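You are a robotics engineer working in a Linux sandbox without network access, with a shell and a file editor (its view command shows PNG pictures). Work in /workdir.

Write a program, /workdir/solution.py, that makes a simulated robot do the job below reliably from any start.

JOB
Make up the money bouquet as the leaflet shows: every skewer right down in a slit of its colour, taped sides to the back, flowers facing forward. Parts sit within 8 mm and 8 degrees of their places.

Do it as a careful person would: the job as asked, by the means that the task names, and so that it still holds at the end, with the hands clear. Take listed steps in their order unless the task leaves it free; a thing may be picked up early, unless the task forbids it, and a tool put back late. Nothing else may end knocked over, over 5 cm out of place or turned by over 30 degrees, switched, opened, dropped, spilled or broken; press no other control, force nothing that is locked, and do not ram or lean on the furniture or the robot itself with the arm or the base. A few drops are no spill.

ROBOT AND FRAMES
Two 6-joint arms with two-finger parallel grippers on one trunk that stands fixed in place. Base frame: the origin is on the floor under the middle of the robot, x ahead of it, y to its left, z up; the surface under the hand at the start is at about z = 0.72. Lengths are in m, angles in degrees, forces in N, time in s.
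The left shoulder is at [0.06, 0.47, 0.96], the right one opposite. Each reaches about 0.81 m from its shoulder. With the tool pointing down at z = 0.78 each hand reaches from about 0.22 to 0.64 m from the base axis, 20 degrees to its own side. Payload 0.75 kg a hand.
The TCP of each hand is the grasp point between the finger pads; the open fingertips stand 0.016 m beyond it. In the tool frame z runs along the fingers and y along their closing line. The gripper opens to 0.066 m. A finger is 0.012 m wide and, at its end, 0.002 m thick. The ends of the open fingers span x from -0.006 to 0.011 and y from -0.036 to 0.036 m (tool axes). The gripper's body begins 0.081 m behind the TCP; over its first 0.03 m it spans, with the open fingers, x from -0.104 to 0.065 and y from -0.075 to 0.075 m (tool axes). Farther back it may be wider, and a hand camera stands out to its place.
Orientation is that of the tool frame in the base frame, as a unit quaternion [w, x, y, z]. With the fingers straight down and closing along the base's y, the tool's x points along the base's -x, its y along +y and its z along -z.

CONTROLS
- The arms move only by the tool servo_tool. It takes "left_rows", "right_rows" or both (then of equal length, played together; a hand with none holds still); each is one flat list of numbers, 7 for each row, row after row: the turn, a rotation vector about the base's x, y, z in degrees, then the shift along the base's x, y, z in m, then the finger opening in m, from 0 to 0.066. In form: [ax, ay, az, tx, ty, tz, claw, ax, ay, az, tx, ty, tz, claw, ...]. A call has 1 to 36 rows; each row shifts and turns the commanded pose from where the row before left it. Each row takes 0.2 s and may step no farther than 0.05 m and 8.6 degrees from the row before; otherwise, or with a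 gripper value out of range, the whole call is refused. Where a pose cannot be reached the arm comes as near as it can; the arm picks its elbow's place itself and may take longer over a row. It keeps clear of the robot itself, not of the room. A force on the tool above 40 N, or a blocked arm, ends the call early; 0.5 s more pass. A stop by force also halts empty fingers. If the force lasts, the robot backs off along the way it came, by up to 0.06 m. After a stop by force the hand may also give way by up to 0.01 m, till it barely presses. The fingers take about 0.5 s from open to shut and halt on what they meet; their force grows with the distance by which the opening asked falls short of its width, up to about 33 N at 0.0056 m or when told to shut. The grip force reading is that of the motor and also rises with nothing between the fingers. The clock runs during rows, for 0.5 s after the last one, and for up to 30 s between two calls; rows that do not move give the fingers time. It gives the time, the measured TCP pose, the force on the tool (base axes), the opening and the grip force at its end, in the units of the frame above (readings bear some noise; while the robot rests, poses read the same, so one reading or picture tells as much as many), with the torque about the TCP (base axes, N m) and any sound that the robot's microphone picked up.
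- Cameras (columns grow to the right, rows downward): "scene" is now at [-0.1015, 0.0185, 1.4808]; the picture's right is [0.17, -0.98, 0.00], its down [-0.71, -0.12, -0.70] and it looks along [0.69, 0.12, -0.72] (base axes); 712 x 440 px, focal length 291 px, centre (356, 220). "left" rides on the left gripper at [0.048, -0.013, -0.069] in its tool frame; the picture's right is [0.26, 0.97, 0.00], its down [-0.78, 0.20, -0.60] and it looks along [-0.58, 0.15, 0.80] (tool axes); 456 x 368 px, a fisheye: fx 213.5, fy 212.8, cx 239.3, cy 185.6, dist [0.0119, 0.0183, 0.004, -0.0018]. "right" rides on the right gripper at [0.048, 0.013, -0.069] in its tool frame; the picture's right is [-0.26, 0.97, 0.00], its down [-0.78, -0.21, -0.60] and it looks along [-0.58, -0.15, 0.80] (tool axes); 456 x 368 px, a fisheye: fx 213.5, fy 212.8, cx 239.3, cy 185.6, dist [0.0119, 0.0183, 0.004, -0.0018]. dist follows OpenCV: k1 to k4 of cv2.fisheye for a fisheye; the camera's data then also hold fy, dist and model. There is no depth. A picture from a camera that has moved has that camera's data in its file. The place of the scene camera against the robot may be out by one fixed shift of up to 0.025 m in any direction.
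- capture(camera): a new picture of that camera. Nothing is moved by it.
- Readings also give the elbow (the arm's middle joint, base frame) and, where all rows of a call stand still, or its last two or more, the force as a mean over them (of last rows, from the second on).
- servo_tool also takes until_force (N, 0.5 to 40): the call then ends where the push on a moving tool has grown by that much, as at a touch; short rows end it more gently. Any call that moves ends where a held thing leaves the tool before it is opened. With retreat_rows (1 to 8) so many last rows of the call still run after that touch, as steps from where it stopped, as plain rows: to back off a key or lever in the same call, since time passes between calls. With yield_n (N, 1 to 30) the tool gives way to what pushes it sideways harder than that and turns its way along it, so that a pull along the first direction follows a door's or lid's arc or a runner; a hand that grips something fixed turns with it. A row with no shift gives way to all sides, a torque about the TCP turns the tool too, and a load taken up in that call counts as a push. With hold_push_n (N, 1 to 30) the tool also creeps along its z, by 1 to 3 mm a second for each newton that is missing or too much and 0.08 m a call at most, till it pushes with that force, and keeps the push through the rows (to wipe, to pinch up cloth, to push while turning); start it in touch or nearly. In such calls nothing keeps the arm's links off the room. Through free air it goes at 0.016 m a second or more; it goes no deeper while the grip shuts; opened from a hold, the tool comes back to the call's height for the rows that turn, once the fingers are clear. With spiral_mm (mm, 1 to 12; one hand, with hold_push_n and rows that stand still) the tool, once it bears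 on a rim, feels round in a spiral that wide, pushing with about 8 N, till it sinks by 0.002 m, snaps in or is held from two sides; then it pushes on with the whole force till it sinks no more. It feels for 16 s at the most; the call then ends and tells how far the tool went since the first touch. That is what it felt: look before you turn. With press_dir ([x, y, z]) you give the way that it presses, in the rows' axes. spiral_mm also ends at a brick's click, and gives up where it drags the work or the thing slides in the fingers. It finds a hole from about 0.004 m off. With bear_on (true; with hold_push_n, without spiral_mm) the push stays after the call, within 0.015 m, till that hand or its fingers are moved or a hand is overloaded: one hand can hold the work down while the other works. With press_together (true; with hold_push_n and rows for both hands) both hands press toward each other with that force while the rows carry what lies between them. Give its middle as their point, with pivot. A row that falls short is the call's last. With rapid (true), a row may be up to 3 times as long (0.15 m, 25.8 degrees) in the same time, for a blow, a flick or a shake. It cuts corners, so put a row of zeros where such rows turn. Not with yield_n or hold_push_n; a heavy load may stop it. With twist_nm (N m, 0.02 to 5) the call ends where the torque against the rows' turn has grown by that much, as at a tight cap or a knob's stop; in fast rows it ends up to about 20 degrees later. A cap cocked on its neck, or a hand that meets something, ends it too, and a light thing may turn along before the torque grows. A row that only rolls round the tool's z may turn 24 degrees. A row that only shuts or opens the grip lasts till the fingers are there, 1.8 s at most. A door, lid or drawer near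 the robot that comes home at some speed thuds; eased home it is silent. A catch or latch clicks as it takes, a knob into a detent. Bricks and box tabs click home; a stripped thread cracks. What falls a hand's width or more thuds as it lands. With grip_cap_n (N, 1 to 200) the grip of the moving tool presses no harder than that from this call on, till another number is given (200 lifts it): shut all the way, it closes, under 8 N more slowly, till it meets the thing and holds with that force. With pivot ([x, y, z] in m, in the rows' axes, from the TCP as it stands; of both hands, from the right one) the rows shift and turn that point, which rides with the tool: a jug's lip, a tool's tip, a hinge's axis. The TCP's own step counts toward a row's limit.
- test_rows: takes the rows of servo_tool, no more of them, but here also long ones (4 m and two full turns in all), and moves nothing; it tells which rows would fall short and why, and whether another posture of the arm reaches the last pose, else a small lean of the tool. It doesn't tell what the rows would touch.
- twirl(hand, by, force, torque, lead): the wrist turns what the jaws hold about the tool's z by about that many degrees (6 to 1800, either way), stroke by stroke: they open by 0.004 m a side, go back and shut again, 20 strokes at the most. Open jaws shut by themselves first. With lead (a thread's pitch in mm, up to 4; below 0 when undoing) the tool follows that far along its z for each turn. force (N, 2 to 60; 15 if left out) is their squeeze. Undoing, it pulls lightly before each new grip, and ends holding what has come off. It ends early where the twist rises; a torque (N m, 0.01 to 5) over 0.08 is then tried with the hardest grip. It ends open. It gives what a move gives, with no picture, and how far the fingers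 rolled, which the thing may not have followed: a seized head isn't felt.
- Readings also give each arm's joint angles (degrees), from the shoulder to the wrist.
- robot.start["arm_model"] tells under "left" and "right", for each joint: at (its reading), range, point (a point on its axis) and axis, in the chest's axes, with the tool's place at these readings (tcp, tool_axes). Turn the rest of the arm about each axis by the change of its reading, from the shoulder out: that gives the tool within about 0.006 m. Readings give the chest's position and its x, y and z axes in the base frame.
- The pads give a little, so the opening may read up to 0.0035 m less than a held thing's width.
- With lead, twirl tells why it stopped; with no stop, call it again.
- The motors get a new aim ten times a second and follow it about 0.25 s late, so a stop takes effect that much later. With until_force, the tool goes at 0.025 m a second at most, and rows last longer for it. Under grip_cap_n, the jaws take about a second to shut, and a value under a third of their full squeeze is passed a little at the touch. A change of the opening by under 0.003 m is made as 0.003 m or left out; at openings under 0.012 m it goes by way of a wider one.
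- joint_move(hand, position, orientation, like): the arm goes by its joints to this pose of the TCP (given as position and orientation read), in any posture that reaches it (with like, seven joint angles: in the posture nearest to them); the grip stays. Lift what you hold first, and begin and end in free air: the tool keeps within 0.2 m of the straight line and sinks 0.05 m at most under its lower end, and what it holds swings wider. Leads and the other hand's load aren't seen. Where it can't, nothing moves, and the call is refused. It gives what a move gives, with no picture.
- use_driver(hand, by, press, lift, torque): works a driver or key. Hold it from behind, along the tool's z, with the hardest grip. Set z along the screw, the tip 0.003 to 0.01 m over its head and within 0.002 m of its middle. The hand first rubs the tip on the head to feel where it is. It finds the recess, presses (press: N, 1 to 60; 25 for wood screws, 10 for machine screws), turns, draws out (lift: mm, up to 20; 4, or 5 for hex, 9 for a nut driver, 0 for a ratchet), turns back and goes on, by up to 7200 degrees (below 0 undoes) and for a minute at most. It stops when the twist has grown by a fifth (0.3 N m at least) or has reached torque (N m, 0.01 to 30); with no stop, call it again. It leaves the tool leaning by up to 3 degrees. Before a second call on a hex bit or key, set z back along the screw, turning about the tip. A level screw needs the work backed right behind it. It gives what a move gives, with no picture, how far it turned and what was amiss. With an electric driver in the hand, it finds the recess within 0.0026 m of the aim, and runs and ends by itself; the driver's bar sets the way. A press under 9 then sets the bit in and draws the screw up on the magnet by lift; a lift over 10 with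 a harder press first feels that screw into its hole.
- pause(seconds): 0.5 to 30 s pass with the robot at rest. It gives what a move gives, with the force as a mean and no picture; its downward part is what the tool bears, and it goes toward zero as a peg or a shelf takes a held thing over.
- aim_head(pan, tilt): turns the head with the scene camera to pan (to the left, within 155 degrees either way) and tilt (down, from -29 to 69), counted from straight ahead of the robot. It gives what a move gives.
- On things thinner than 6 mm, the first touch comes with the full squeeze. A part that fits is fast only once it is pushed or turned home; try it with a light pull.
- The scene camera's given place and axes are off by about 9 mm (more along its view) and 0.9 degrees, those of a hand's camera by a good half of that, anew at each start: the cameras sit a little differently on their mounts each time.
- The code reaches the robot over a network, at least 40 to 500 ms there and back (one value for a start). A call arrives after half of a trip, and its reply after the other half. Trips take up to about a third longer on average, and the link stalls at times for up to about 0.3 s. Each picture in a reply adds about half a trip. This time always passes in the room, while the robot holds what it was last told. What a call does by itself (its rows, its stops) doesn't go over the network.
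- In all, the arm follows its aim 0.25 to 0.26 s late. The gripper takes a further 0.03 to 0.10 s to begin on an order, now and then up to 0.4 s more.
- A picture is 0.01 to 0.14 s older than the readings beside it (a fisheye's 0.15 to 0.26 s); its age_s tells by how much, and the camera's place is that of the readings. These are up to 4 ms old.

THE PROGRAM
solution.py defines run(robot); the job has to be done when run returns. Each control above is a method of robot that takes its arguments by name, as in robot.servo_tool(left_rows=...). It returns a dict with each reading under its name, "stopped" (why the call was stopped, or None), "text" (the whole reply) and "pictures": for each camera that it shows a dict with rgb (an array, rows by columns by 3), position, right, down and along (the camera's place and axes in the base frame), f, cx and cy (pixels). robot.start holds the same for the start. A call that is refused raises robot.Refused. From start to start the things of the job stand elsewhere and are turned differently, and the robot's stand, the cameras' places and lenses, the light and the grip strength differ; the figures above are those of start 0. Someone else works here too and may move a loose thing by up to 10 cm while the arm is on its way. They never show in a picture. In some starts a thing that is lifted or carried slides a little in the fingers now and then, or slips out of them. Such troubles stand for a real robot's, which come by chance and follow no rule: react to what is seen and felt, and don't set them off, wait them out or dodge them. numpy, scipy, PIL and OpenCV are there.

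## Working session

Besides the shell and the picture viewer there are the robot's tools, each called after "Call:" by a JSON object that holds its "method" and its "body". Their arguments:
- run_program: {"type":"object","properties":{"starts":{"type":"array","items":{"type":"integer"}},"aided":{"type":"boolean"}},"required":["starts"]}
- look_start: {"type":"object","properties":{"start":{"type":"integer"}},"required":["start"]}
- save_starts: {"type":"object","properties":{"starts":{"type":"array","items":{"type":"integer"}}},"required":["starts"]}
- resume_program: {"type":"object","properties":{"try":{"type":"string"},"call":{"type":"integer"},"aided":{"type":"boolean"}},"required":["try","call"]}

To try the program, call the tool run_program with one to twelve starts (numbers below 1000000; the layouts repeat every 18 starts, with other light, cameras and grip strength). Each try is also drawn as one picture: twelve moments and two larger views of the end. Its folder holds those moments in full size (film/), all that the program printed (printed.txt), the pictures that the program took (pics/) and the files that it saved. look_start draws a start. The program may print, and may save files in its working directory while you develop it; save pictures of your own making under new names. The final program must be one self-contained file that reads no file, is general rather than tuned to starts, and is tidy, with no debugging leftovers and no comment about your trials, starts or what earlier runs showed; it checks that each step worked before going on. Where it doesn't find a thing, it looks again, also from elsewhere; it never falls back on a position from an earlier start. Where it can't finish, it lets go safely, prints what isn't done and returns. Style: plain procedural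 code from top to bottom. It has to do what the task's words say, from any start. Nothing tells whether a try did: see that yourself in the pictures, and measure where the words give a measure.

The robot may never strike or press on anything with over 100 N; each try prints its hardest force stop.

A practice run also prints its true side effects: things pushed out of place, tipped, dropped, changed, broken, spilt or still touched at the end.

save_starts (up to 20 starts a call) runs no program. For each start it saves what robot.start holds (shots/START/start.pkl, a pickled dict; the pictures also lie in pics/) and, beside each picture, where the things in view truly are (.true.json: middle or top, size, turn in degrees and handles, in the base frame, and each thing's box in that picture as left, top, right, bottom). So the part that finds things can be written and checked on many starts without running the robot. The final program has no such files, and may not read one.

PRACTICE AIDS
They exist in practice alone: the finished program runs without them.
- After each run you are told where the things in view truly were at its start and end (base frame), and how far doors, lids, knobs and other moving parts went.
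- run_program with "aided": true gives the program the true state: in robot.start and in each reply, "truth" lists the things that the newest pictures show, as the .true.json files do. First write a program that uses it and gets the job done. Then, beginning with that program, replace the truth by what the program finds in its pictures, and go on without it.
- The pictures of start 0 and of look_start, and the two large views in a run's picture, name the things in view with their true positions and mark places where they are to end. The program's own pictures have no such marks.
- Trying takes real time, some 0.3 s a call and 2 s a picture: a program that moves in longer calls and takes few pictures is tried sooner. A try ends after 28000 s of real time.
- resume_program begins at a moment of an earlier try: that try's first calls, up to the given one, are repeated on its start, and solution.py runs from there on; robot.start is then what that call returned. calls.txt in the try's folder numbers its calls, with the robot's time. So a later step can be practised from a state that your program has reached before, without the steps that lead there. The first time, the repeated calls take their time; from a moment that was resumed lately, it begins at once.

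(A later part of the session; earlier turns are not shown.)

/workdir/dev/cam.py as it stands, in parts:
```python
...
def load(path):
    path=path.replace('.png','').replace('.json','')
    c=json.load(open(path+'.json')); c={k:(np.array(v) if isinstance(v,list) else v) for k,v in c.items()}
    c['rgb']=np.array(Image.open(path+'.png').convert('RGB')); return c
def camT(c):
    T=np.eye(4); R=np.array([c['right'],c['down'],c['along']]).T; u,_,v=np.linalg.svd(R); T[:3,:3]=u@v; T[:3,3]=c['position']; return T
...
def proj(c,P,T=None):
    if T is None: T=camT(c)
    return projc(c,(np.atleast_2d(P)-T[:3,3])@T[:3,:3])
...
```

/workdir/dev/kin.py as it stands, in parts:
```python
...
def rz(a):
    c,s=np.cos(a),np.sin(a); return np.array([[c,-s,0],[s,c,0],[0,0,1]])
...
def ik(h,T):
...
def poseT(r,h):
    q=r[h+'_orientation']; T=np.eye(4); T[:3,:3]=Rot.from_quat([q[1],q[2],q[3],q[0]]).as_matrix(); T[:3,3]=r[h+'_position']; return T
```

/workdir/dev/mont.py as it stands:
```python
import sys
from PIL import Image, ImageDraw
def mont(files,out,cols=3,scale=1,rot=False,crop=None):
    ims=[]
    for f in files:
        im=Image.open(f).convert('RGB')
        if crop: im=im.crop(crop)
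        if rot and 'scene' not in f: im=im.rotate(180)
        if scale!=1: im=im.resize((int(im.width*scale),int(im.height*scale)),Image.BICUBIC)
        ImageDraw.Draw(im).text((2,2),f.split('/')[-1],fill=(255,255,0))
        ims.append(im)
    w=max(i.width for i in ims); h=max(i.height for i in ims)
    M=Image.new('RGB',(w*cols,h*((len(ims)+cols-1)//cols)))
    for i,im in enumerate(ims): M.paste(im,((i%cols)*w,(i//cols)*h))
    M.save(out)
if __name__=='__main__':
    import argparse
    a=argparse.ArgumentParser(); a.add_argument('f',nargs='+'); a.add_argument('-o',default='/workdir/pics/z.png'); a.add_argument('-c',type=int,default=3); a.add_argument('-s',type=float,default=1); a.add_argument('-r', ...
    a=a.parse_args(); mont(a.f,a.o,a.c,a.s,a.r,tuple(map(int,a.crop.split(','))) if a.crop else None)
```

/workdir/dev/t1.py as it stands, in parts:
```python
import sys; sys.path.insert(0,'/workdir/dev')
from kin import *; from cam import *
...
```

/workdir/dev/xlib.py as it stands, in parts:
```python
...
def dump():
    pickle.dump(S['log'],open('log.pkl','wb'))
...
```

Call:
{"method": "run_program", "body": {"starts": [0,4,9], "aided": true}}

```text
start 0: the program ran to its end; ended at 140 s after 98 calls; force stops 0; side effects: none; picture: runs/004_start0/film.png
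truly, at the start (base frame, m): banknote on a skewer middle [0.342, 0.255, 0.849], turned -90.0 degrees; banknote on a skewer middle [0.402, 0.3, 0.849], turned -90.0 degrees; banknote on a skewer middle [0.462, 0.255, 0.849], turned -90.0 degrees; banknote on a skewer middle [0.522, 0.3, 0.849], turned -90.0 degrees; banknote on a skewer middle [0.582, 0.255, 0.849], turned -90.0 degrees; yellow wafers on a skewer middle [0.577, -0.205, 0.82], turned -90.0 degrees; green crackers on a skewer middle [0.538, -0.28, 0.809], turned -90.0 degrees; purple sweet on a skewer middle [0.497, -0.205, 0.818], turned -90.0 degrees; blue greeting on a skewer middle [0.464, -0.28, 0.792], turned -90.0 degrees; black owl on a skewer middle [0.424, -0.205, 0.798], turned -90.0 degrees; red silk daisy middle [0.286, -0.156, 0.728], turned 157.0 degrees; orange silk daisy middle [0.34, -0.103, 0.728], turned -139.0 degrees; wrapped foot with marked slits middle [0.535, 0.02, 0.868], turned -90.0 degrees; pink thank-you topper middle [0.426, 0.456, 0.78], turned -90.0 degrees; purple sweet carton middle [0.32, 0.46, 0.755], turned -90.0 degrees; purple sweet carton middle [0.32, 0.53, 0.755], turned -90.0 degrees
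truly, at the end (base frame, m): banknote on a skewer middle [0.342, 0.255, 0.849], turned -90.0 degrees; banknote on a skewer middle [0.402, 0.3, 0.849], turned -90.0 degrees; banknote on a skewer middle [0.462, 0.255, 0.849], turned -90.0 degrees; banknote on a skewer middle [0.522, 0.3, 0.849], turned -90.0 degrees; banknote on a skewer middle [0.582, 0.255, 0.849], turned -90.0 degrees; yellow wafers on a skewer middle [0.577, -0.205, 0.82], turned -90.0 degrees; green crackers on a skewer middle [0.538, -0.28, 0.809], turned -90.0 degrees; purple sweet on a skewer middle [0.497, -0.205, 0.818], turned -90.0 degrees; blue greeting on a skewer middle [0.464, -0.28, 0.792], turned -90.0 degrees; black owl on a skewer middle [0.424, -0.205, 0.798], turned -90.0 degrees; red silk daisy middle [0.286, -0.156, 0.728], turned 157.0 degrees; orange silk daisy middle [0.34, -0.103, 0.728], turned -139.0 degrees; pink thank-you topper middle [0.426, 0.456, 0.78], turned -90.0 degrees; purple sweet carton middle [0.32, 0.53, 0.755], turned -90.0 degrees; purple sweet carton middle [0.32, 0.46, 0.755], turned -90.0 degrees; purple sweet carton middle [0.32, 0.6, 0.755], turned -90.0 degrees
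-3. ] [-0.1  0.2  0.6] F [-2.1, -3.1, -0.3] open 0.0659 0.0 t 86.2 
right cmd [0.4563 0.0207 0.8992] err [-1.8 -2.7 -1.9] [0.1 0.8 0.2] F [-3.6, -5.1, -0.8] open 0.0659 0.0 t 88.6 
right cmd [0.4704 0.0228 0.8741] err [-1.4 -4.3 -4.5] [0.2 0.6 0.1] F [-3.7, -4.4, 0.4] open 0.0659 0.0 t 90.5 
right cmd [0.474  0.0275 0.888 ] err [ -2.5  -5.5 -15.7] [-0.8  1.5 -0.1] F [-1.1, -2.3, -1.7] open 0.0659 0.0 t 92.6 
right cmd [0.4402 0.0021 0.8936] err [ -2.2  -0.5 -18.1] [-0.6  1.8  0.2] F [4.2, 5.5, -1.2] open 0.0659 0.0 t 94.6 
right cmd [0.4467 0.0192 0.8955] err [ -4.2  -2.1 -17.2] [-0.7  2.2  0.1] F [1.8, 1.5, -1.2] open 0.0659 0.1 t 96.6 
right cmd [0.478  0.027  0.8831] err [-1.4 -5.  -3.1] [-0.1  1.3  0.2] F [-3.7, -4.0, 0.7] open 0.0659 0.0 t 98.8 
right cmd [0.4895 0.0208 0.8931] err [-1.  -3.1 -2.6] [-0.1  0.3  0.4] F [-4.0, -5.2, 0.1] open 0.0659 0.0 t 102.0 
right cmd [0.4548 0.0321 0.8647] err [-1.1 -0.7 -0. ] [0.9 0.6 0.1] F [-2.1, -2.8, 0.9] open 0.0659 0.1 t 104.8 
right cmd [0.4471 0.0508 0.8732] err [-2.  -2.3 -2.7] [-0.8 -0.2  0.5] F [-3.3, -7.1, 0.0] open 0.0659 0.1 t 108.4 
right cmd [0.4376 0.0396 0.8804] err [-2.9  0.3 -1.7] [-0.6 -0.   0.7] F [-2.1, -7.0, 0.2] open 0.0659 0.1 t 110.4 
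right cmd [0.4487 0.0368 0.8682] err [ -3.3  -3.3 -18.5] [-2.1  0.2  0.3] F [3.0, 6.3, -1.2] open 0.0659 0.1 t 112.5 
right cmd [0.4434 0.0235 0.8714] err [ -2.5  -4.4 -16.6] [-1.5  0.2  0.3] F [3.3, 5.8, -1.9] open 0.0659 0.0 t 114.7 
right cmd [0.4917 0.0118 0.8626] err [ -2.1  -5.7 -17.3] [-1.1  0.7 -0.1] F [4.1, 4.6, -2.4] open 0.0659 0.2 t 117.0 
right cmd [0.4706 0.0125 0.8728] err [ -2.4  -6.3 -22. ] [-1.4  0.9  0.3] F [0.1, 0.8, -2.1] open 0.0659 0.0 t 119.0 
right cmd [0.4525 0.0109 0.8635] err [ -0.4  -4.3 -16.9] [-1.4  0.8  0.6] F [2.2, 5.1, -2.4] open 0.0659 0.1 t 121.2 
right cmd [0.4029 0.0127 0.8684] err [ -1.4  -3.3 -13.9] [-1.1  0.6  0.5] F [1.7, 3.3, -1.8] open 0.0659 0.1 t 123.3 
right cmd [0.4388 0.0202 0.8674] err [-1.8 -4.5 -1.6] [-0.2  0.7  0.4] F [-2.6, -2.9, 0.4] open 0.0659 0.0 t 126.3 
right cmd [0.4453 0.0072 0.8676] err [  0.2  -4.3 -13.8] [-1.1  1.3  0.3] F [2.2, 3.9, -2.5] open 0.0659 0.1 t 128.3 
right cmd [0.4219 0.0213 0.8879] err [-1.7 -2.1 -2.5] [-0.2  0.1  1. ] F [-2.6, -5.4, -0.7] open 0.0659 0.0 t 131.7 
right cmd [ 0.33 -0.11  1.1 ] err [-0.4  3.7 -3.4] [-0.5  0.7  0.6] F [0.7, 3.0, 1.4] open 0.0659 0.0 t 134.8 
right cmd [ 0.25 -0.5   1.15] err [ 0.3 -0.9  6.4] [1.  0.6 0.3] F [1.1, 0.2, 1.5] open 0.0659 0.0 t 139.6

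start 4: the program ran to its end; ended at 136 s after 98 calls; force stops 0; side effects: none; picture: runs/004_start4/film.png
truly, at the start (base frame, m): banknote on a skewer middle [0.292, 0.205, 0.849], turned -90.0 degrees; banknote on a skewer middle [0.352, 0.25, 0.849], turned -90.0 degrees; banknote on a skewer middle [0.412, 0.205, 0.849], turned -90.0 degrees; banknote on a skewer middle [0.472, 0.25, 0.849], turned -90.0 degrees; banknote on a skewer middle [0.532, 0.205, 0.849], turned -90.0 degrees; yellow wafers on a skewer middle [0.527, -0.255, 0.82], turned -90.0 degrees; green crackers on a skewer middle [0.488, -0.33, 0.809], turned -90.0 degrees; purple sweet on a skewer middle [0.447, -0.255, 0.818], turned -90.0 degrees; blue greeting on a skewer middle [0.414, -0.33, 0.792], turned -90.0 degrees; black owl on a skewer middle [0.374, -0.255, 0.798], turned -90.0 degrees; red silk daisy middle [0.321, -0.336, 0.762], turned 121.0 degrees; orange silk daisy middle [0.305, -0.007, 0.728], turned -176.0 degrees; wrapped foot with marked slits middle [0.485, -0.03, 0.868], turned -90.0 degrees; pink thank-you topper middle [0.376, 0.406, 0.78], turned -90.0 degrees; purple sweet carton middle [0.27, 0.41, 0.755], turned -90.0 degrees; bouquet leaflet middle [0.741, -0.028, 1.069], turned -90.0 degrees
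truly, at the end (base frame, m): banknote on a skewer middle [0.292, 0.205, 0.849], turned -90.0 degrees; banknote on a skewer middle [0.352, 0.25, 0.849], turned -90.0 degrees; banknote on a skewer middle [0.412, 0.205, 0.849], turned -90.0 degrees; banknote on a skewer middle [0.472, 0.25, 0.849], turned -90.0 degrees; banknote on a skewer middle [0.532, 0.205, 0.849], turned -90.0 degrees; yellow wafers on a skewer middle [0.527, -0.255, 0.82], turned -90.0 degrees; green crackers on a skewer middle [0.488, -0.33, 0.809], turned -90.0 degrees; purple sweet on a skewer middle [0.447, -0.255, 0.818], turned -90.0 degrees; blue greeting on a skewer middle [0.414, -0.33, 0.792], turned -90.0 degrees; black owl on a skewer middle [0.374, -0.255, 0.798], turned -90.0 degrees; red silk daisy middle [0.321, -0.336, 0.762], turned 121.0 degrees; orange silk daisy middle [0.305, -0.007, 0.728], turned -176.0 degrees; pink thank-you topper middle [0.376, 0.406, 0.78], turned -90.0 degrees; purple sweet carton middle [0.27, 0.48, 0.755], turned -90.0 degrees; purple sweet carton middle [0.27, 0.55, 0.755], turned -90.0 degrees; purple sweet carton middle [0.27, 0.41, 0.755], turned -90.0 degrees
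, 0.0, 1.2] open 0.066 0.0 t 84.3 
right cmd [ 0.4206 -0.0375  0.8728] err [-4.2 -4.  -3. ] [-0.8  0.3  0.2] F [-1.4, -1.9, 1.8] open 0.066 0.1 t 87.0 
right cmd [ 0.4025 -0.0391  0.8635] err [-0.7 -0.3  2.7] [ 0.4 -0.2  0.5] F [0.0, 0.7, 1.1] open 0.066 0.0 t 89.3 
right cmd [ 0.3529 -0.0373  0.8684] err [ 1.2 -4.9 -8.5] [-0.8  0.5  0.6] F [2.3, 3.3, -1.4] open 0.066 0.1 t 91.2 
right cmd [ 0.3934 -0.0265  0.8714] err [-2.3 -3.2 -1. ] [-0.6 -0.2  0.2] F [-1.4, -3.3, 0.2] open 0.066 0.2 t 93.9 
right cmd [0.3971 0.0008 0.8732] err [-4.3 -4.4 -3.8] [-0.3 -0.1  0.4] F [-1.6, -4.2, 1.0] open 0.066 0.0 t 95.8 
right cmd [ 0.3954 -0.0067  0.8919] err [-1.7 -2.6 -3.7] [-0.2  0.1  0.1] F [-2.2, -4.9, -0.3] open 0.066 0.0 t 97.8 
right cmd [ 0.432  -0.0315  0.87  ] err [-1.7 -3.7 -1.2] [-0.5 -0.2  0.2] F [-3.2, -6.0, 0.0] open 0.066 0.0 t 99.7 
right cmd [ 0.436  -0.0197  0.8939] err [ -4.4  -3.9 -19.5] [-2.3  1.1 -0.3] F [1.0, 1.2, -1.8] open 0.066 0.1 t 101.7 
right cmd [ 0.4581 -0.0342  0.8731] err [-1.7 -1.7 -2.8] [-0.7 -0.3  0.3] F [-2.8, -3.9, 0.2] open 0.066 0.0 t 103.8 
right cmd [ 0.4343 -0.0012  0.8813] err [-2.5 -3.1 -2.9] [-0.1  0.6  0. ] F [-3.7, -4.6, -0.5] open 0.066 0.1 t 107.0 
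right cmd [ 0.4249 -0.0271  0.8753] err [ -2.4  -4.5 -16.3] [-0.8  1.4  0.2] F [3.7, 5.5, -1.0] open 0.066 0.1 t 108.9 
right cmd [ 0.4063 -0.0293  0.8992] err [ -2.5  -3.6 -14.5] [-0.8  1.6 -0. ] F [3.1, 4.9, -0.2] open 0.066 0.1 t 110.8 
right cmd [ 0.3967 -0.0308  0.8955] err [ -3.2  -1.5 -12.7] [-1.2  1.7  0.3] F [2.8, 4.4, -0.6] open 0.066 0.0 t 113.3 
right cmd [ 0.3902 -0.0479  0.8936] err [ -1.5  -0.8 -11.9] [-0.7  1.5  0.1] F [3.0, 3.9, -1.6] open 0.066 0.1 t 115.2 
right cmd [ 0.424  -0.0225  0.888 ] err [-4.1 -1.7 -4.2] [-0.4  1.   0.3] F [-2.9, -3.2, 0.1] open 0.066 0.0 t 117.2 
right cmd [ 0.428  -0.023   0.8831] err [ -2.1   0.1 -10.9] [-0.7  1.8  0.1] F [0.8, 1.5, -0.5] open 0.066 0.1 t 119.3 
right cmd [ 0.4395 -0.0292  0.8931] err [-1.1 -3.5 -2.6] [-0.3  0.3  0. ] F [-3.9, -3.5, 0.1] open 0.066 0.1 t 122.4 
right cmd [0.4018 0.0025 0.8816] err [-2.8 -1.8 -2.4] [-0.3  0.5  0.4] F [-2.4, -5.4, 1.4] open 0.066 0.0 t 125.0 
right cmd [ 0.4361 -0.0076  0.9102] err [-1.9 -0.9 -2.9] [-0.3  1.  -0. ] F [-4.9, -6.6, -0.4] open 0.066 0.1 t 128.4 
right cmd [ 0.33  -0.135  1.1  ] err [ 0.8  1.1 -2.9] [-0.5  0.8  0.1] F [2.0, 2.8, 2.0] open 0.066 0.1 t 131.2 
right cmd [ 0.25 -0.5   1.15] err [ 1.2 -0.8  4.1] [ 0.8  0.3 -0.1] F [1.2, -0.7, 2.0] open 0.066 0.1 t 135.8

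start 9: the program ran to its end; ended at 123 s after 98 calls; force stops 0; side effects: none; picture: runs/004_start9/film.png
truly, at the start (base frame, m): banknote on a skewer middle [0.292, 0.305, 0.849], turned -90.0 degrees; banknote on a skewer middle [0.352, 0.35, 0.849], turned -90.0 degrees; banknote on a skewer middle [0.412, 0.305, 0.849], turned -90.0 degrees; banknote on a skewer middle [0.472, 0.35, 0.849], turned -90.0 degrees; banknote on a skewer middle [0.532, 0.305, 0.849], turned -90.0 degrees; yellow wafers on a skewer middle [0.527, -0.155, 0.82], turned -90.0 degrees; green crackers on a skewer middle [0.488, -0.23, 0.809], turned -90.0 degrees; purple sweet on a skewer middle [0.448, -0.155, 0.818], turned -90.0 degrees; blue greeting on a skewer middle [0.414, -0.23, 0.792], turned -90.0 degrees; black owl on a skewer middle [0.374, -0.155, 0.798], turned -90.0 degrees; red silk daisy middle [0.387, -0.243, 0.762], turned 176.0 degrees; orange silk daisy middle [0.292, 0.122, 0.728], turned 168.0 degrees; wrapped foot with marked slits middle [0.485, 0.07, 0.868], turned -90.0 degrees; bouquet leaflet middle [0.736, 0.07, 1.069], turned -90.0 degrees; pink thank-you topper middle [0.375, 0.506, 0.78], turned -90.0 degrees
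truly, at the end (base frame, m): banknote on a skewer middle [0.292, 0.305, 0.849], turned -90.0 degrees; banknote on a skewer middle [0.352, 0.35, 0.849], turned -90.0 degrees; banknote on a skewer middle [0.412, 0.305, 0.849], turned -90.0 degrees; banknote on a skewer middle [0.472, 0.35, 0.849], turned -90.0 degrees; banknote on a skewer middle [0.532, 0.305, 0.849], turned -90.0 degrees; yellow wafers on a skewer middle [0.527, -0.155, 0.82], turned -90.0 degrees; green crackers on a skewer middle [0.488, -0.23, 0.809], turned -90.0 degrees; purple sweet on a skewer middle [0.448, -0.155, 0.818], turned -90.0 degrees; blue greeting on a skewer middle [0.414, -0.23, 0.792], turned -90.0 degrees; black owl on a skewer middle [0.374, -0.155, 0.798], turned -90.0 degrees; red silk daisy middle [0.387, -0.243, 0.762], turned 176.0 degrees; orange silk daisy middle [0.292, 0.122, 0.728], turned 168.0 degrees; pink thank-you topper middle [0.375, 0.506, 0.78], turned -90.0 degrees; purple sweet carton middle [0.27, 0.51, 0.755], turned -90.0 degrees; purple sweet carton middle [0.27, 0.58, 0.755], turned -90.0 degrees; purple sweet carton middle [0.27, 0.65, 0.755], turned -90.0 degrees
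4.4  -5.2 -21.2] [-1.7  1.2  0.8] F [0.0, 1.6, -2.2] open 0.0661 0.1 t 78.6 
right cmd [0.382  0.0492 0.915 ] err [ -1.7  -4.  -14.9] [-1.1  1.1  0.1] F [3.1, 5.2, 0.1] open 0.0661 0.0 t 80.3 
right cmd [0.4032 0.0585 0.8826] err [-2.4 -1.4  3.3] [0.4 0.7 0.5] F [0.3, 0.2, 1.4] open 0.0661 0.1 t 82.4 
right cmd [0.3888 0.0702 0.8674] err [-2.8 -2.3  1.4] [0.2 1.  1.1] F [-0.6, -1.7, 1.7] open 0.0661 0.0 t 84.3 
right cmd [0.3948 0.0497 0.8669] err [-2.3 -6.  -1.1] [-0.2  0.7  0.7] F [-1.4, -4.8, 0.9] open 0.0661 0.0 t 86.2 
right cmd [0.4025 0.0609 0.8635] err [-4.1 -5.3 -1.9] [-0.8  0.4  0.8] F [-1.7, -3.7, 0.7] open 0.0661 0.0 t 88.3 
right cmd [0.3529 0.0627 0.8684] err [ -2.2  -3.2 -13.9] [-1.2  0.3  0.5] F [1.0, 4.7, -2.4] open 0.0661 0.2 t 90.0 
right cmd [0.4417 0.0618 0.8626] err [-0.4 -7.4 -2.4] [-0.5 -0.1 -0. ] F [-1.3, -4.3, 0.6] open 0.0661 0.0 t 91.9 
right cmd [0.4206 0.0625 0.8728] err [ -4.7  -5.5 -19.4] [-1.5  1.   0.5] F [-0.4, -0.4, -1.6] open 0.0661 0.0 t 93.6 
right cmd [0.3826 0.0607 0.8836] err [ -2.6  -2.8 -15.5] [-1.2  0.7  0.6] F [1.0, 2.1, -1.9] open 0.0661 0.1 t 95.5 
right cmd [0.4238 0.0735 0.8607] err [-3.5 -3.2 -1.2] [-0.   0.5  0.4] F [-2.8, -6.2, -0.1] open 0.0661 0.0 t 97.2 
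right cmd [0.3934 0.0735 0.8714] err [-1.5 -2.9 -1.9] [-0.6 -0.2  0.2] F [-2.6, -7.0, 0.1] open 0.0661 0.1 t 99.7 
right cmd [0.3719 0.0713 0.8879] err [-1.8 -2.5 -5.8] [-0.5  0.4  0.6] F [1.5, 4.1, 0.3] open 0.0661 0.1 t 102.0 
right cmd [0.4204 0.0728 0.8741] err [ -4.3  -4.3 -19.2] [-1.1  1.3  0.4] F [1.7, 2.8, -1.9] open 0.0661 0.2 t 104.4 
right cmd [0.4063 0.0707 0.8992] err [ -2.9  -3.6 -17.5] [-1.2  1.5  0.7] F [3.7, 8.7, 0.5] open 0.0661 0.1 t 105.9 
right cmd [0.424  0.0775 0.888 ] err [-1.4 -5.6 -1.9] [-0.3  0.9 -0.2] F [-3.6, -4.6, -0.5] open 0.0661 0.0 t 107.6 
right cmd [0.3902 0.0521 0.8936] err [ -2.2  -3.2 -14.6] [-0.8  1.6 -0.1] F [4.3, 7.1, -1.3] open 0.0661 0.0 t 109.3 
right cmd [0.3967 0.0692 0.8955] err [-4.  -4.2 -1.3] [-0.5  1.5  0.3] F [-2.8, -5.2, -0.9] open 0.0661 0.1 t 111.0 
right cmd [0.428  0.077  0.8831] err [ 0.6 -3.8  1.9] [ 0.2  1.  -0. ] F [-0.7, -0.5, 1.8] open 0.0661 0.0 t 112.8 
right cmd [0.4057 0.0584 0.8962] err [-0.3 -3.6 -1.1] [-0.6  1.6 -0. ] F [-2.9, -4.7, -0.6] open 0.0661 0.1 t 114.9 
right cmd [ 0.33  -0.085  1.1  ] err [ 0.1  0.8 -3.7] [-0.5  0.7  0.4] F [2.1, 3.3, 1.5] open 0.0661 0.1 t 117.8 
right cmd [ 0.25 -0.5   1.15] err [-0.1 -1.4  8.8] [1.1 0.3 0.3] F [1.3, 0.4, 2.0] open 0.0661 0.1 t 122.9
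```

```bash
cd /workdir; cat > dev/t2.py <<'EOF'
import sys,re; sys.path.insert(0,'/workdir/dev')
from kin import *; from cam import *
import pickle
np.set_printoptions(precision=2,suppress=True,linewidth=200)
for run in ('004_start0','004_start9'):
  L=[r for t,r in pickle.load(open(f'runs/{run}/log.pkl','rb')) if t=='move']
  lines=[l for l in open(f'runs/{run}/printed.txt') if ' cmd ' in l]
  print(len(L),len(lines))
  prev={}
  D={'left':[],'right':[]}
  for l in lines:
    h=l.split()[0]; v=[np.array(x.split(),float) for x in re.findall(r'\[([^\]]*)\]',l.replace(',',' '))]
    t=float(l.split(' t ')[1].split()[0]); r=[x for x in L if x['time']==t][0]
    Tm=poseT(r,h); Tc=np.eye(4); Tc[:3,3]=v[0]; Tc[:3,:3]=Rot.from_rotvec(-v[2],degrees=True).as_matrix()@Tm[:3,:3]
    qc=[q for q in ik(h,Tc) if q[4]>0]; qm=[q for q in ik(h,Tm) if q[4]>0]
    if not qc or not qm: continue
    qc=np.degrees(qc[0]); qm=np.degrees(qm[0])
    if h in prev: D[h].append(np.r_[qc-prev[h],qm-qc,qc])
    prev[h]=qc
  for h in D:
    A=np.array(D[h]); print(run,h)
    for j in range(6):
        up=A[A[:,j]>3,6+j]; dn=A[A[:,j]<-3,6+j]
        print('  j',j+1,'up %.2f+-%.2f'%(up.mean(),up.std()),'down %.2f+-%.2f'%(dn.mean(),dn.std()))
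  A=np.array(D['right']); 
  if run.endswith('0'): print(A[:, [0,6,1,7,2,8,13,14]])
EOF
python3 dev/t2.py; python3 dev/mont.py -r -c 4 -s 0.8 $(ls runs/004_start0/pics/*_left.png | tail -n +2 | head -6) $(ls runs/004_start9/pics/*_right.png | tail -n +2| head -6)
```

```text
54 54
004_start0 left
  j 1 up -0.39+-0.44 down -0.50+-0.57
  j 2 up -0.58+-0.36 down 0.98+-0.29
  j 3 up 0.56+-1.07 down 1.43+-0.81
  j 4 up 0.02+-0.79 down 0.75+-1.22
  j 5 up -0.32+-0.87 down -0.38+-0.56
  j 6 up -0.93+-1.21 down -0.27+-1.00
004_start0 right
  j 1 up -0.11+-0.26 down -0.34+-0.30
  j 2 up -1.00+-0.27 down 1.13+-0.27
  j 3 up 0.13+-1.17 down 1.94+-0.71
  j 4 up 0.77+-0.86 down 0.41+-0.82
  j 5 up -0.64+-1.03 down -0.27+-0.39
  j 6 up -0.19+-0.48 down -0.38+-1.02
[[-90.69  -0.08 -49.91   1.22  33.08  -1.79 -41.25 112.16]
 [ 99.53  -0.49  36.65  -0.5  -15.52   0.36  -4.6   96.65]
 [ -7.49   0.07  37.43  -1.18 -21.26   2.18  32.82  75.39]
 [  1.41  -0.36   7.92  -1.28  -4.52   2.24  40.74  70.87]
 [ -2.11  -0.04   1.14  -0.71  -8.54   1.84  41.89  62.33]
 [  1.49  -0.26   6.28  -0.63 -14.15   1.37  48.16  48.19]
 [ -1.23  -0.35   5.4   -1.13  -5.83   2.92  53.57  42.36]
 [ -2.87  -0.36  -1.47   0.22   0.05   2.19  52.1   42.41]
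 [  1.18  -0.24  -6.65   1.72  10.12  -0.02  45.44  52.53]
 [  2.1   -0.25   0.61   1.18  -0.2    0.58  46.06  52.32]
 [ -4.08  -0.55   2.93  -0.45  -1.96   1.19  48.99  50.37]
 [  0.54  -0.22   5.78  -0.95 -14.03   2.26  54.77  36.33]
 [  7.63  -0.26   4.34  -1.27  -2.09   2.32  59.11  34.25]
 [  3.49   0.18   2.11  -0.99  -3.48   2.54  61.22  30.76]
 [  3.76   0.3    2.54  -0.64  -2.31   1.66  63.76  28.46]
 [ -1.64   0.32  -4.45   1.27  10.7    1.14  59.31  39.16]
 [ -1.94   0.13 -11.3    0.85  20.17   1.58  48.01  59.33]
 [ -7.43  -0.13  -3.68   0.92  11.17   1.34  44.33  70.49]
 [  0.58  -0.22  -2.05   1.19  -1.17   1.71  42.28  69.33]
 [  4.89  -0.33  -0.89   1.23   8.44   0.68  41.38  77.76]
 [  4.66  -0.15  -5.2    1.     9.47   0.74  36.18  87.24]
 [ -5.82  -0.33   2.26  -0.69  -6.18   1.28  38.44  81.05]
 [ -3.85  -0.53  -2.91   1.1    5.83   0.12  35.53  86.89]
 [  9.53   0.    15.37  -1.02 -37.13   2.42  50.9   49.76]
 [ -2.85  -0.01 -55.49   0.85  46.85  -0.67  -4.59  96.61]
 [-99.47  -0.85 -36.67   1.22  15.56  -1.87 -41.26 112.17]]
54 54
004_start9 left
  j 1 up -0.24+-0.27 down -0.26+-0.45
  j 2 up -0.76+-0.23 down 0.99+-0.41
  j 3 up -0.08+-0.84 down 1.64+-0.51
  j 4 up 0.32+-0.46 down -0.04+-0.70
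  j 5 up -0.54+-0.83 down 0.16+-0.59
  j 6 up 0.03+-0.48 down -0.69+-1.01
004_start9 right
  j 1 up -0.12+-0.18 down -0.57+-0.55
  j 2 up -1.04+-0.25 down 0.82+-0.28
  j 3 up 0.16+-1.41 down 1.83+-1.51
  j 4 up 0.55+-0.70 down 0.72+-0.93
  j 5 up -0.43+-1.37 down -0.06+-1.09
  j 6 up -0.58+-0.71 down -0.30+-0.54
```

View /workdir/pics/z.png

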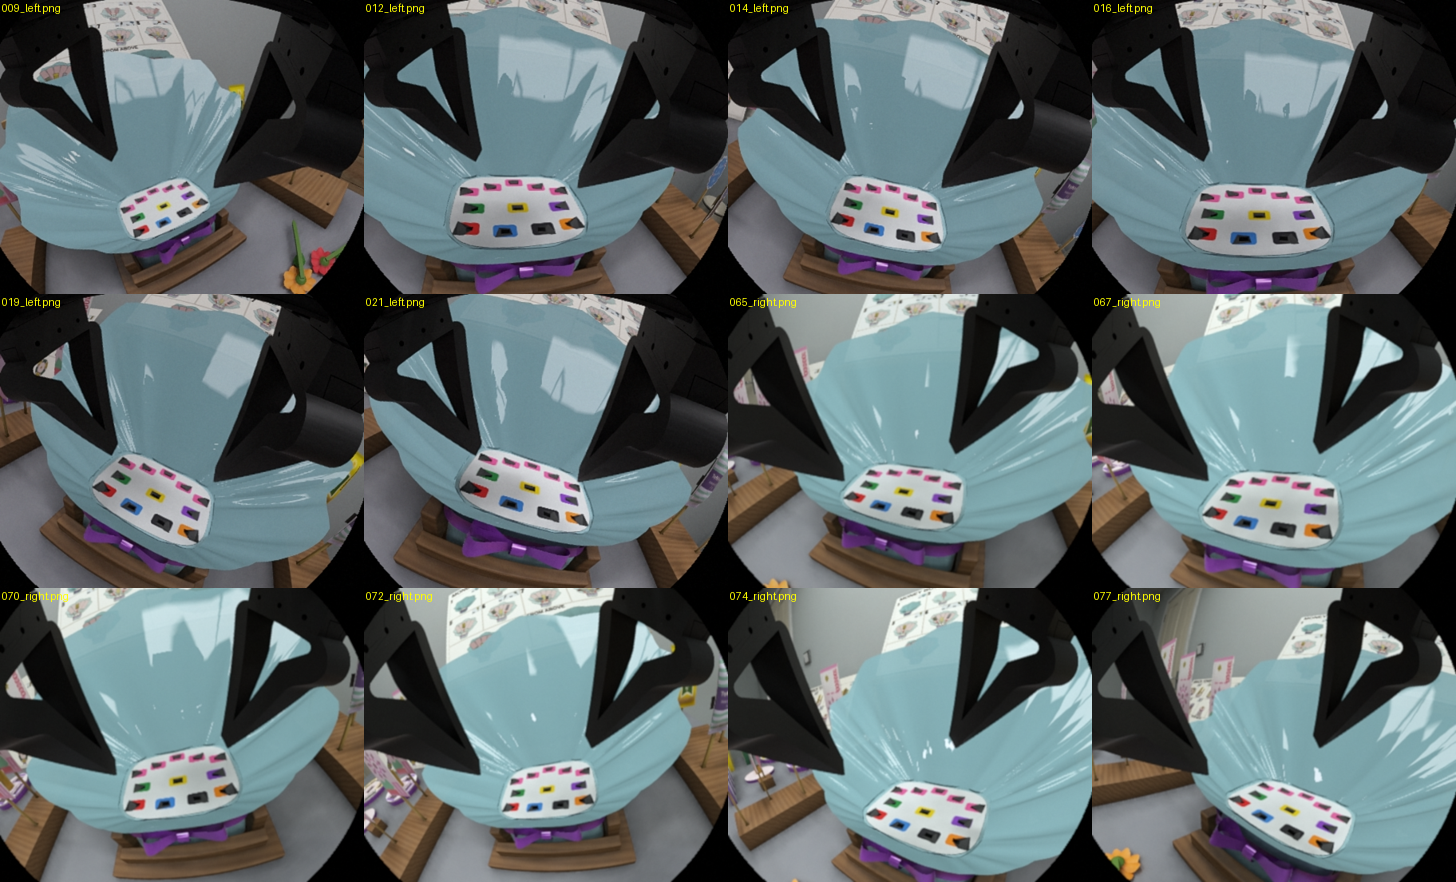

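```bash
cd /workdir; cat > dev/t3.py <<'EOF'
import sys,glob; sys.path.insert(0,'/workdir/dev')
from kin import *; from cam import *
import pickle
from scipy.optimize import least_squares
from scipy.ndimage import map_coordinates
np.set_printoptions(precision=2,suppress=True,linewidth=200)
# plate frame: x back, y left, z up; origin yellow mark
c=load('runs/003_start0/pics/010_right')
XY=np.array([(305,300),(495,243),(682,183),(875,208),(1075,228),(312,450),(667,427),(1060,390),(220,630),(510,658),(857,640),(1135,580)])
uv=np.array([369.5,154.5])-XY/6
T=camT(c); d=ray(c,uv); P=T[:3,3]+d*((0.80-T[2,3])/d[:,2])[:,None]; print(P[6]); print((P-P[6])*1000)
def model(a):
    return np.array([[a[0],a[1],0],[a[2],a[3],0],[a[4],0,0],[a[2],-a[3],0],[a[0],-a[1],0],[a[5],0.036,0],[0,0,0],[a[5],-0.036,0],[a[6],a[7],0],[a[8],a[9],0],[a[8],-a[9],0],[a[6],-a[7],0]])
def Tof(x,T):
    T2=T.copy(); T2[:3,:3]=T[:3,:3]@Rot.from_rotvec(x[:3]).as_matrix(); T2[:3,3]+=x[3:6]; return T2
T0=T.copy(); T0[:3,3]-=P[6]
a0=np.array([0.02,0.04,0.025,0.02,0.03,0,-0.02,0.04,-0.02,0.013])
r=least_squares(lambda x:(proj(c,model(x[6:]),Tof(x,T0))-uv).ravel(),np.r_[np.zeros(6),a0]); print(np.degrees(r.x[:3]),r.x[3:]*1000,r.fun)
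pickle.dump((model(r.x[6:]),Tof(r.x,T0),P[6]),open('dev/p0.pkl','wb'))
EOF
python3 dev/t3.py
```

```text
[0.48 0.02 0.8 ]
[[ 17.29  43.76   0.  ]
 [ 26.63  23.01   0.  ]
 [ 35.71   2.45   0.  ]
 [ 29.2  -19.61   0.  ]
 [ 23.04 -40.57   0.  ]
 [ -3.85  35.45   0.  ]
 [  0.     0.     0.  ]
 [  1.43 -36.38   0.  ]
 [-25.37  37.7    0.  ]
 [-25.25  10.34   0.  ]
 [-23.31 -17.84   0.  ]
 [-19.84 -40.18   0.  ]]
[-11.    -6.41  -0.79] [-19.25  15.54 -13.31  25.67  44.36  36.02  22.8   46.82  -1.31 -25.87  37.07 -27.75  13.46] [ 0.43  0.67  0.21  0.25 -0.25 -0.01  0.16 -0.23  0.29 -0.63  0.3   0.31 -1.7  -0.04  0.23 -0.29 -1.41 -0.86  1.45 -0.25  1.43  0.28 -1.17  0.78]
```

```bash
cd /workdir; cat > dev/t4.py <<'EOF'
import sys,glob; sys.path.insert(0,'/workdir/dev')
from kin import *; from cam import *
import pickle
from scipy.optimize import least_squares
np.set_printoptions(precision=2,suppress=True,linewidth=200)
RES=0.0004
def grid(hx,hy):
    xs=np.arange(hx,-hx-1e-9,-RES); ys=np.arange(hy,-hy-1e-9,-RES); X,Y=np.meshgrid(xs,ys,indexing='ij'); return np.stack([X,Y,0*X],-1)
def rect(c,T,G):
    uv=proj(c,G.reshape(-1,3),T).reshape(G.shape[:2]+(2,)).astype(np.float32)
    return cv2.remap(c['rgb'],uv[...,0],uv[...,1],cv2.INTER_CUBIC).astype(np.float32)
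def feat(im):
    return np.dstack([im[...,0]-im[...,1],im[...,1]-im[...,2],0.5*im.mean(2)]).astype(np.float32)
c=load('runs/003_start0/pics/010_right'); T=camT(c); T[:3,3]-=[0.48,0.02,0.80]
Gt=grid(0.038,0.05)+[0.004,0,0]; tem=rect(c,T,Gt)
Gw=grid(0.09,0.09)
out=[]
for run,foot in (('004_start0',[0.535,0.02]),('004_start4',[0.485,-0.03]),('004_start9',[0.485,0.07])):
  for f in sorted(glob.glob(f'runs/{run}/pics/*t.png')):
    if '/000_' in f: continue
    c=load(f); T=camT(c); T[:3,3]-=[foot[0]-0.055,foot[1],0.80]
    w=rect(c,T,Gw); best=(-1,)
    ws=cv2.resize(feat(w),None,fx=.5,fy=.5,interpolation=cv2.INTER_AREA); ts=cv2.resize(feat(tem),None,fx=.5,fy=.5,interpolation=cv2.INTER_AREA)
    for a in range(-12,13,3):
      for sx in (0.85,0.92,1,1.08,1.17):
        M=cv2.getRotationMatrix2D((ws.shape[1]/2,ws.shape[0]/2),a,sx)
        m=cv2.matchTemplate(cv2.warpAffine(ws,M,ws.shape[1::-1]),ts,cv2.TM_CCOEFF_NORMED); _,v,_,l=cv2.minMaxLoc(m)
        if v>best[0]: best=(v,M,l)
    v,M,l=best; M=np.vstack([M,[0,0,1]]); S2=np.diag([2,2,1.]); H=S2@np.linalg.inv(M)@np.array([[1,0,l[0]],[0,1,l[1]],[0,0,1.]])@np.linalg.inv(S2)
    H=H.astype(np.float32)
    try:
        for sg in (4,1.5):
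            cc,H=cv2.findTransformECC(cv2.GaussianBlur(tem.min(2),(0,0),sg),cv2.GaussianBlur(w.min(2),(0,0),sg),H,cv2.MOTION_HOMOGRAPHY,(3,100,1e-6),None,1)
    except cv2.error: print(f,'fail',v); continue
    ij=np.array([[j,i] for i in (20,95,170) for j in (25,125,225)],np.float32)
    p=cv2.perspectiveTransform(ij[None],H)[0]
    P=np.stack([0.09-p[:,1]*RES,0.09-p[:,0]*RES,0*p[:,0]],1)
    out.append(dict(f=f,uv=proj(c,P,T),T=T,cc=cc,foot=foot))
print([round(o['cc'],2) for o in out])
out=[o for o in out if o['cc']>0.85]
P0=np.array([Gt[i,j] for i in (20,95,170) for j in (25,125,225)])
def Tof(x,T):
    T2=T.copy(); T2[:3,:3]=T[:3,:3]@Rot.from_rotvec(x[:3]).as_matrix(); T2[:3,3]+=x[3:6]; return T2
cs=[load(o['f']) for o in out]
def pts(h):
    H=np.array([[1+h[0],h[1],0],[0,1,0],[h[2],h[3],1]]); q=np.c_[P0[:,:2],np.ones(9)]@H.T; return np.c_[q[:,:2]/q[:,2:],np.zeros(9)]
xs=[np.zeros(6) for o in out]
def res(h):
    P=pts(h); R=[]
    for i,(o,c) in enumerate(zip(out,cs)):
        r=least_squares(lambda x:(proj(c,P,Tof(x,o['T']))-o['uv']).ravel(),xs[i],method='lm'); xs[i]=r.x; R.append(r.fun)
    return np.concatenate(R)
r=least_squares(res,np.zeros(4),loss='soft_l1',f_scale=0.3,diff_step=None,x_scale=[.01,.01,.1,.1]); print(r.x,r.fun.std()); res(r.x)
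G=grid(0.05,0.06); acc=[]
for i,(o,c) in enumerate(zip(out,cs)):
    o['Tp']=Tof(xs[i],o['T']); im=rect(c,o['Tp'],G); acc.append(im/np.median(im[100:150,90:120].reshape(-1,3),0)*220)
Image.fromarray(np.clip(np.median(acc,0),0,255).astype(np.uint8)).resize((301*4,251*4),Image.BICUBIC).save('pics/z.png')
pickle.dump(out,open('dev/p1.pkl','wb'))
EOF
time python3 dev/t4.py
```

```text
[0.95, 0.9, 0.91, 0.91, 0.9, 0.88, 0.94, 0.93, 0.95, 0.94, 0.95, 0.96, 0.95, 0.93, 0.93, 0.89, 0.9, 0.93, 0.95, 0.86, 0.93, 0.94, 0.98, 0.98, 0.98, 0.97, 0.97, 0.97, 0.97, 0.96, 0.95, 0.98, 0.94, 0.92, 0.93, 0.92, 0.94, 0.83, 0.97, 0.96, 0.9, 0.98, 0.98, 0.95, 0.92, 0.86, 0.91, 0.92, 0.86, 0.89, 0.88, 0.92, 0.93, 0.88, 0.9, 0.89, 0.92, 0.92, 0.87, 0.81, 0.91, 0.93, 0.91, 0.92, 0.91, 0.83, 0.97, 0.96, 0.97, 0.97, 0.96, 0.91, 0.95, 0.9, 0.94, 0.91, 0.96, 0.92, 0.97, 0.96, 0.95, 0.95, 0.96, 0.95, 0.91, 0.97, 0.91, 0.92, 0.94, 0.93, 0.93, 0.86, 0.94, 0.92, 0.84, 0.93, 0.84, 0.98, 0.97, 0.96, 0.97, 0.96, 0.94, 0.95, 0.97, 0.97, 0.95, 0.94, 0.95, 0.97, 0.96, 0.96, 0.96, 0.96, 0.98, 0.96, 0.95, 0.95, 0.78, 0.86, 0.96, 0.95, 0.94, 0.94, 0.93, 0.94, 0.94, 0.95, 0.96, 0.95, 0.93, 0.98]
[-0.01  0.    0.06 -0.06] 0.1792297748652884
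real	0m44.396s
user	0m57.141s
sys	0m1.015s
```

View /workdir/pics/z.png

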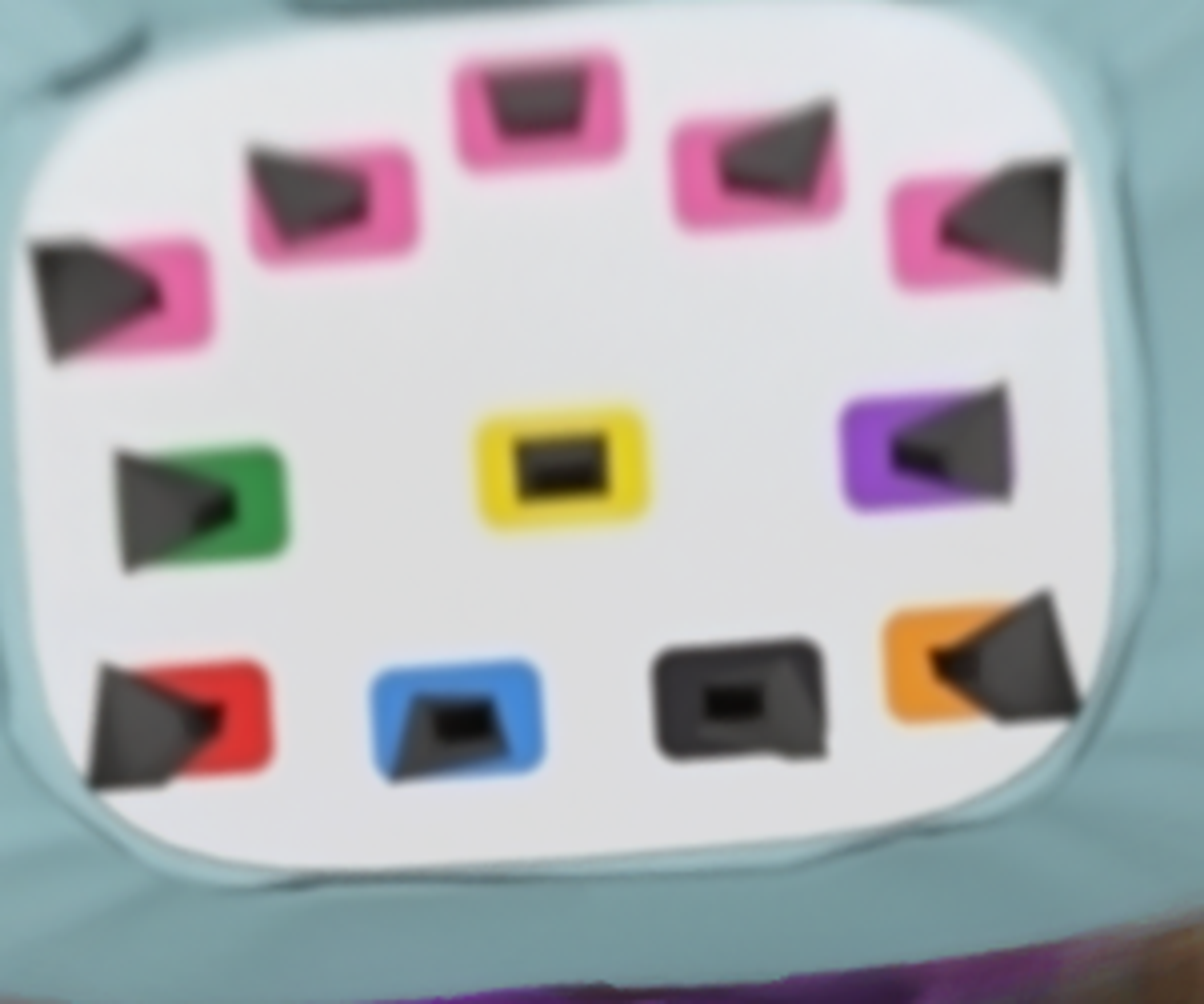

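```bash
cd /workdir; cat > dev/t5.py <<'EOF'
import sys,glob; sys.path.insert(0,'/workdir/dev')
from kin import *; from cam import *
import pickle
from scipy.optimize import least_squares
from scipy.ndimage import map_coordinates
np.set_printoptions(precision=2,suppress=True,linewidth=200)
out=pickle.load(open('dev/p1.pkl','rb'))
px=np.array([(128,298),(333,206),(539,111),(756,173),(977,231),(203,503),(563,470),(927,450),(186,717),(458,716),(739,698),(970,660)],float)
C=np.c_[0.05-(px[:,1]-1.5)*1e-4,0.06-(px[:,0]-1.5)*1e-4,np.zeros(12)]
A=np.eye(4); A[:3,:3]=rz(np.radians(3.8)); A[:3,3]=C[6]; Ai=np.linalg.inv(A); C=C@Ai[:3,:3].T+Ai[:3,3]
for o in out: o['Tp']=Ai@o['Tp']
lean=[1,1,0,-1,-1,1,0,-1,1,0,0,-1]; 
pts=[]
for i in range(12):
    for sx in (-1,1):
        for y in np.linspace(-0.0055,0.0055,5):
            if lean[i]*y>0.0001: continue
            if i in (9,10) and sx<0 and y*(1 if i==9 else -1)>0.001: continue
            pts.append((i,sx,0,0,y))
    for sy in (-1,1):
        if lean[i]*sy>0 or (i==10 and sy<0): continue
        for x in (-0.0025,0,0.0025): pts.append((i,0,sy,x,0))
pts=np.array(pts); I=pts[:,0].astype(int); N=np.c_[pts[:,1:3],np.zeros(len(pts))]
def edge(C,hs): return C[I]+N*[hs[0],hs[1],0]+np.c_[pts[:,3:5],np.zeros(len(pts))]
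def Tof(x,T):
    T2=T.copy(); T2[:3,:3]=T[:3,:3]@Rot.from_rotvec(x[:3]).as_matrix(); T2[:3,3]+=x[3:6]; return T2
cs=[load(o['f']) for o in out]
hs=np.array([0.0057,0.0086])
def measure(c,T,P):
    g=c['rgb'].astype(np.float32)@np.array([0.3,0.45,0.25],np.float32)
    g=np.where(True,g,g); b=c['rgb'][...,2].astype(np.float32)
    s=np.linspace(-0.002,0.002,21); Q=P[:,None]+s[None,:,None]*N[:,None]
    uv=proj(c,Q.reshape(-1,3),T)
    prof=map_coordinates(g,uv.T[::-1],order=1).reshape(len(P),-1); pb=map_coordinates(b,uv.T[::-1],order=1).reshape(len(P),-1)
    prof=np.where((I==6)[:,None],pb,prof)
    d=np.maximum(np.diff(prof,axis=1),0)**2; sm=(s[1:]+s[:-1])/2
    off=(d*sm).sum(1)/(d.sum(1)+1e-9); ok=(prof[:,-3:].mean(1)-prof[:,:3].mean(1)>20)&(prof[:,-3:].mean(1)>0.8*np.median(prof[:,-1]))
    return proj(c,P+off[:,None]*N,T),ok
def resid(c,T,P,uv):
    d=ray(c,uv,T); Q=T[:3,3]+d*(-T[2,3]/d[:,2])[:,None]; return ((Q-P)*N).sum(1)*1000
for it in range(8):
    P=edge(C,hs); E=[]; JJ=[]; 
    H=np.zeros((26,26)); g=np.zeros(26); sd=[]
    for o,c in zip(out,cs):
        uv,ok=measure(c,o['Tp'],P); 
        if ok.sum()<50: o['bad']=True; continue
        f=lambda x:resid(c,Tof(x,o['Tp']),P,uv)[ok]
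        r=least_squares(f,np.zeros(6),loss='soft_l1',f_scale=0.15); o['Tp']=Tof(r.x,o['Tp'])
        e=r.fun; w=1/np.sqrt(1+(e/0.2)**2); o['sd']=np.median(abs(e)); sd.append(o['sd'])
        J=np.stack([(f(r.x+1e-5*np.eye(6)[k])-e)/1e-5 for k in range(6)],1)*w[:,None]
        B=np.zeros((len(P),26)); B[np.arange(len(P)),2*I]=N[:,0]; B[np.arange(len(P)),2*I+1]=N[:,1]; B[:,24]=abs(N[:,0]); B[:,25]=abs(N[:,1]); B=B[ok]*w[:,None]
        B-=J@np.linalg.lstsq(J,B,rcond=None)[0]; H+=B.T@B; g+=B.T@(e*w)
    d=np.linalg.solve(H+1e-3*np.eye(26)*10,g)/1000
    C[:,:2]+=d[:24].reshape(12,2); hs+=d[24:]
    # gauge
    a=np.arctan2((C[[0,1,5,8]]-C[[4,3,7,11]]).sum(0)[0],(C[[0,1,5,8]]-C[[4,3,7,11]]).sum(0)[1])
    A=np.eye(4); A[:3,:3]=rz(-a); A[:3,3]=C[6]; Ai=np.linalg.inv(A); C=C@Ai[:3,:3].T+Ai[:3,3]
    for o in out: o['Tp']=Ai@o['Tp']
    print(it,np.median(sd),abs(d).max()*1000,np.degrees(a))
print(C[:,:2].T*1000,hs*1000)
RES=0.0002
xs=np.arange(0.05,-0.045,-RES); ys=np.arange(0.06,-0.06,-RES); X,Y=np.meshgrid(xs,ys,indexing='ij'); G=np.stack([X,Y,0*X],-1); acc=[]
for o,c in zip(out,cs):
    T=o['Tp']
    if np.linalg.norm(T[:3,3])>0.14 or T[2,3]/np.linalg.norm(T[:3,3])<0.65 or o['sd']>0.12: continue
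    uv=proj(c,G.reshape(-1,3),T).reshape(G.shape[:2]+(2,)).astype(np.float32); im=cv2.remap(c['rgb'],uv[...,0],uv[...,1],cv2.INTER_CUBIC).astype(np.float32)
    acc.append(im/np.median(im[200:300,180:240].reshape(-1,3),0)*220)
print(len(acc)); M=np.median(acc,0); np.save('dev/plate.npy',M)
Image.fromarray(np.clip(255*(np.clip(M,0,255)/255)**0.7,0,255).astype(np.uint8)).resize((M.shape[1]*2,M.shape[0]*2),Image.BICUBIC).save('pics/z.png')
pickle.dump((out,C,hs),open('dev/p2.pkl','wb'))
EOF
time python3 dev/t5.py
```

```text
0 0.1384914162407807 21.054078836072712 -0.1671912487133719
1 nan 0.0 0.0
2 nan 0.0 0.0
3 nan 0.0 0.0
4 nan 0.0 0.0
5 nan 0.0 0.0
6 nan 0.0 0.0
7 nan 0.0 0.0
[[ 10.4   14.25  18.21  14.27  10.44  -0.43   0.    -0.45 -11.25 -12.23 -12.31 -11.27]
 [ 21.51  10.75  -0.04 -10.83 -21.64  18.41   0.   -18.45  19.96   6.16  -8.14 -19.89]] [2.85 4.35]
10
numpy/_core/fromnumeric.py:3860: RuntimeWarning: Mean of empty slice.
  return _methods._mean(a, axis=axis, dtype=dtype,
numpy/_core/_methods.py:144: RuntimeWarning: invalid value encountered in scalar divide
  ret = ret.dtype.type(ret / rcount)

real	0m3.178s
user	0m3.316s
sys	0m0.331s
```

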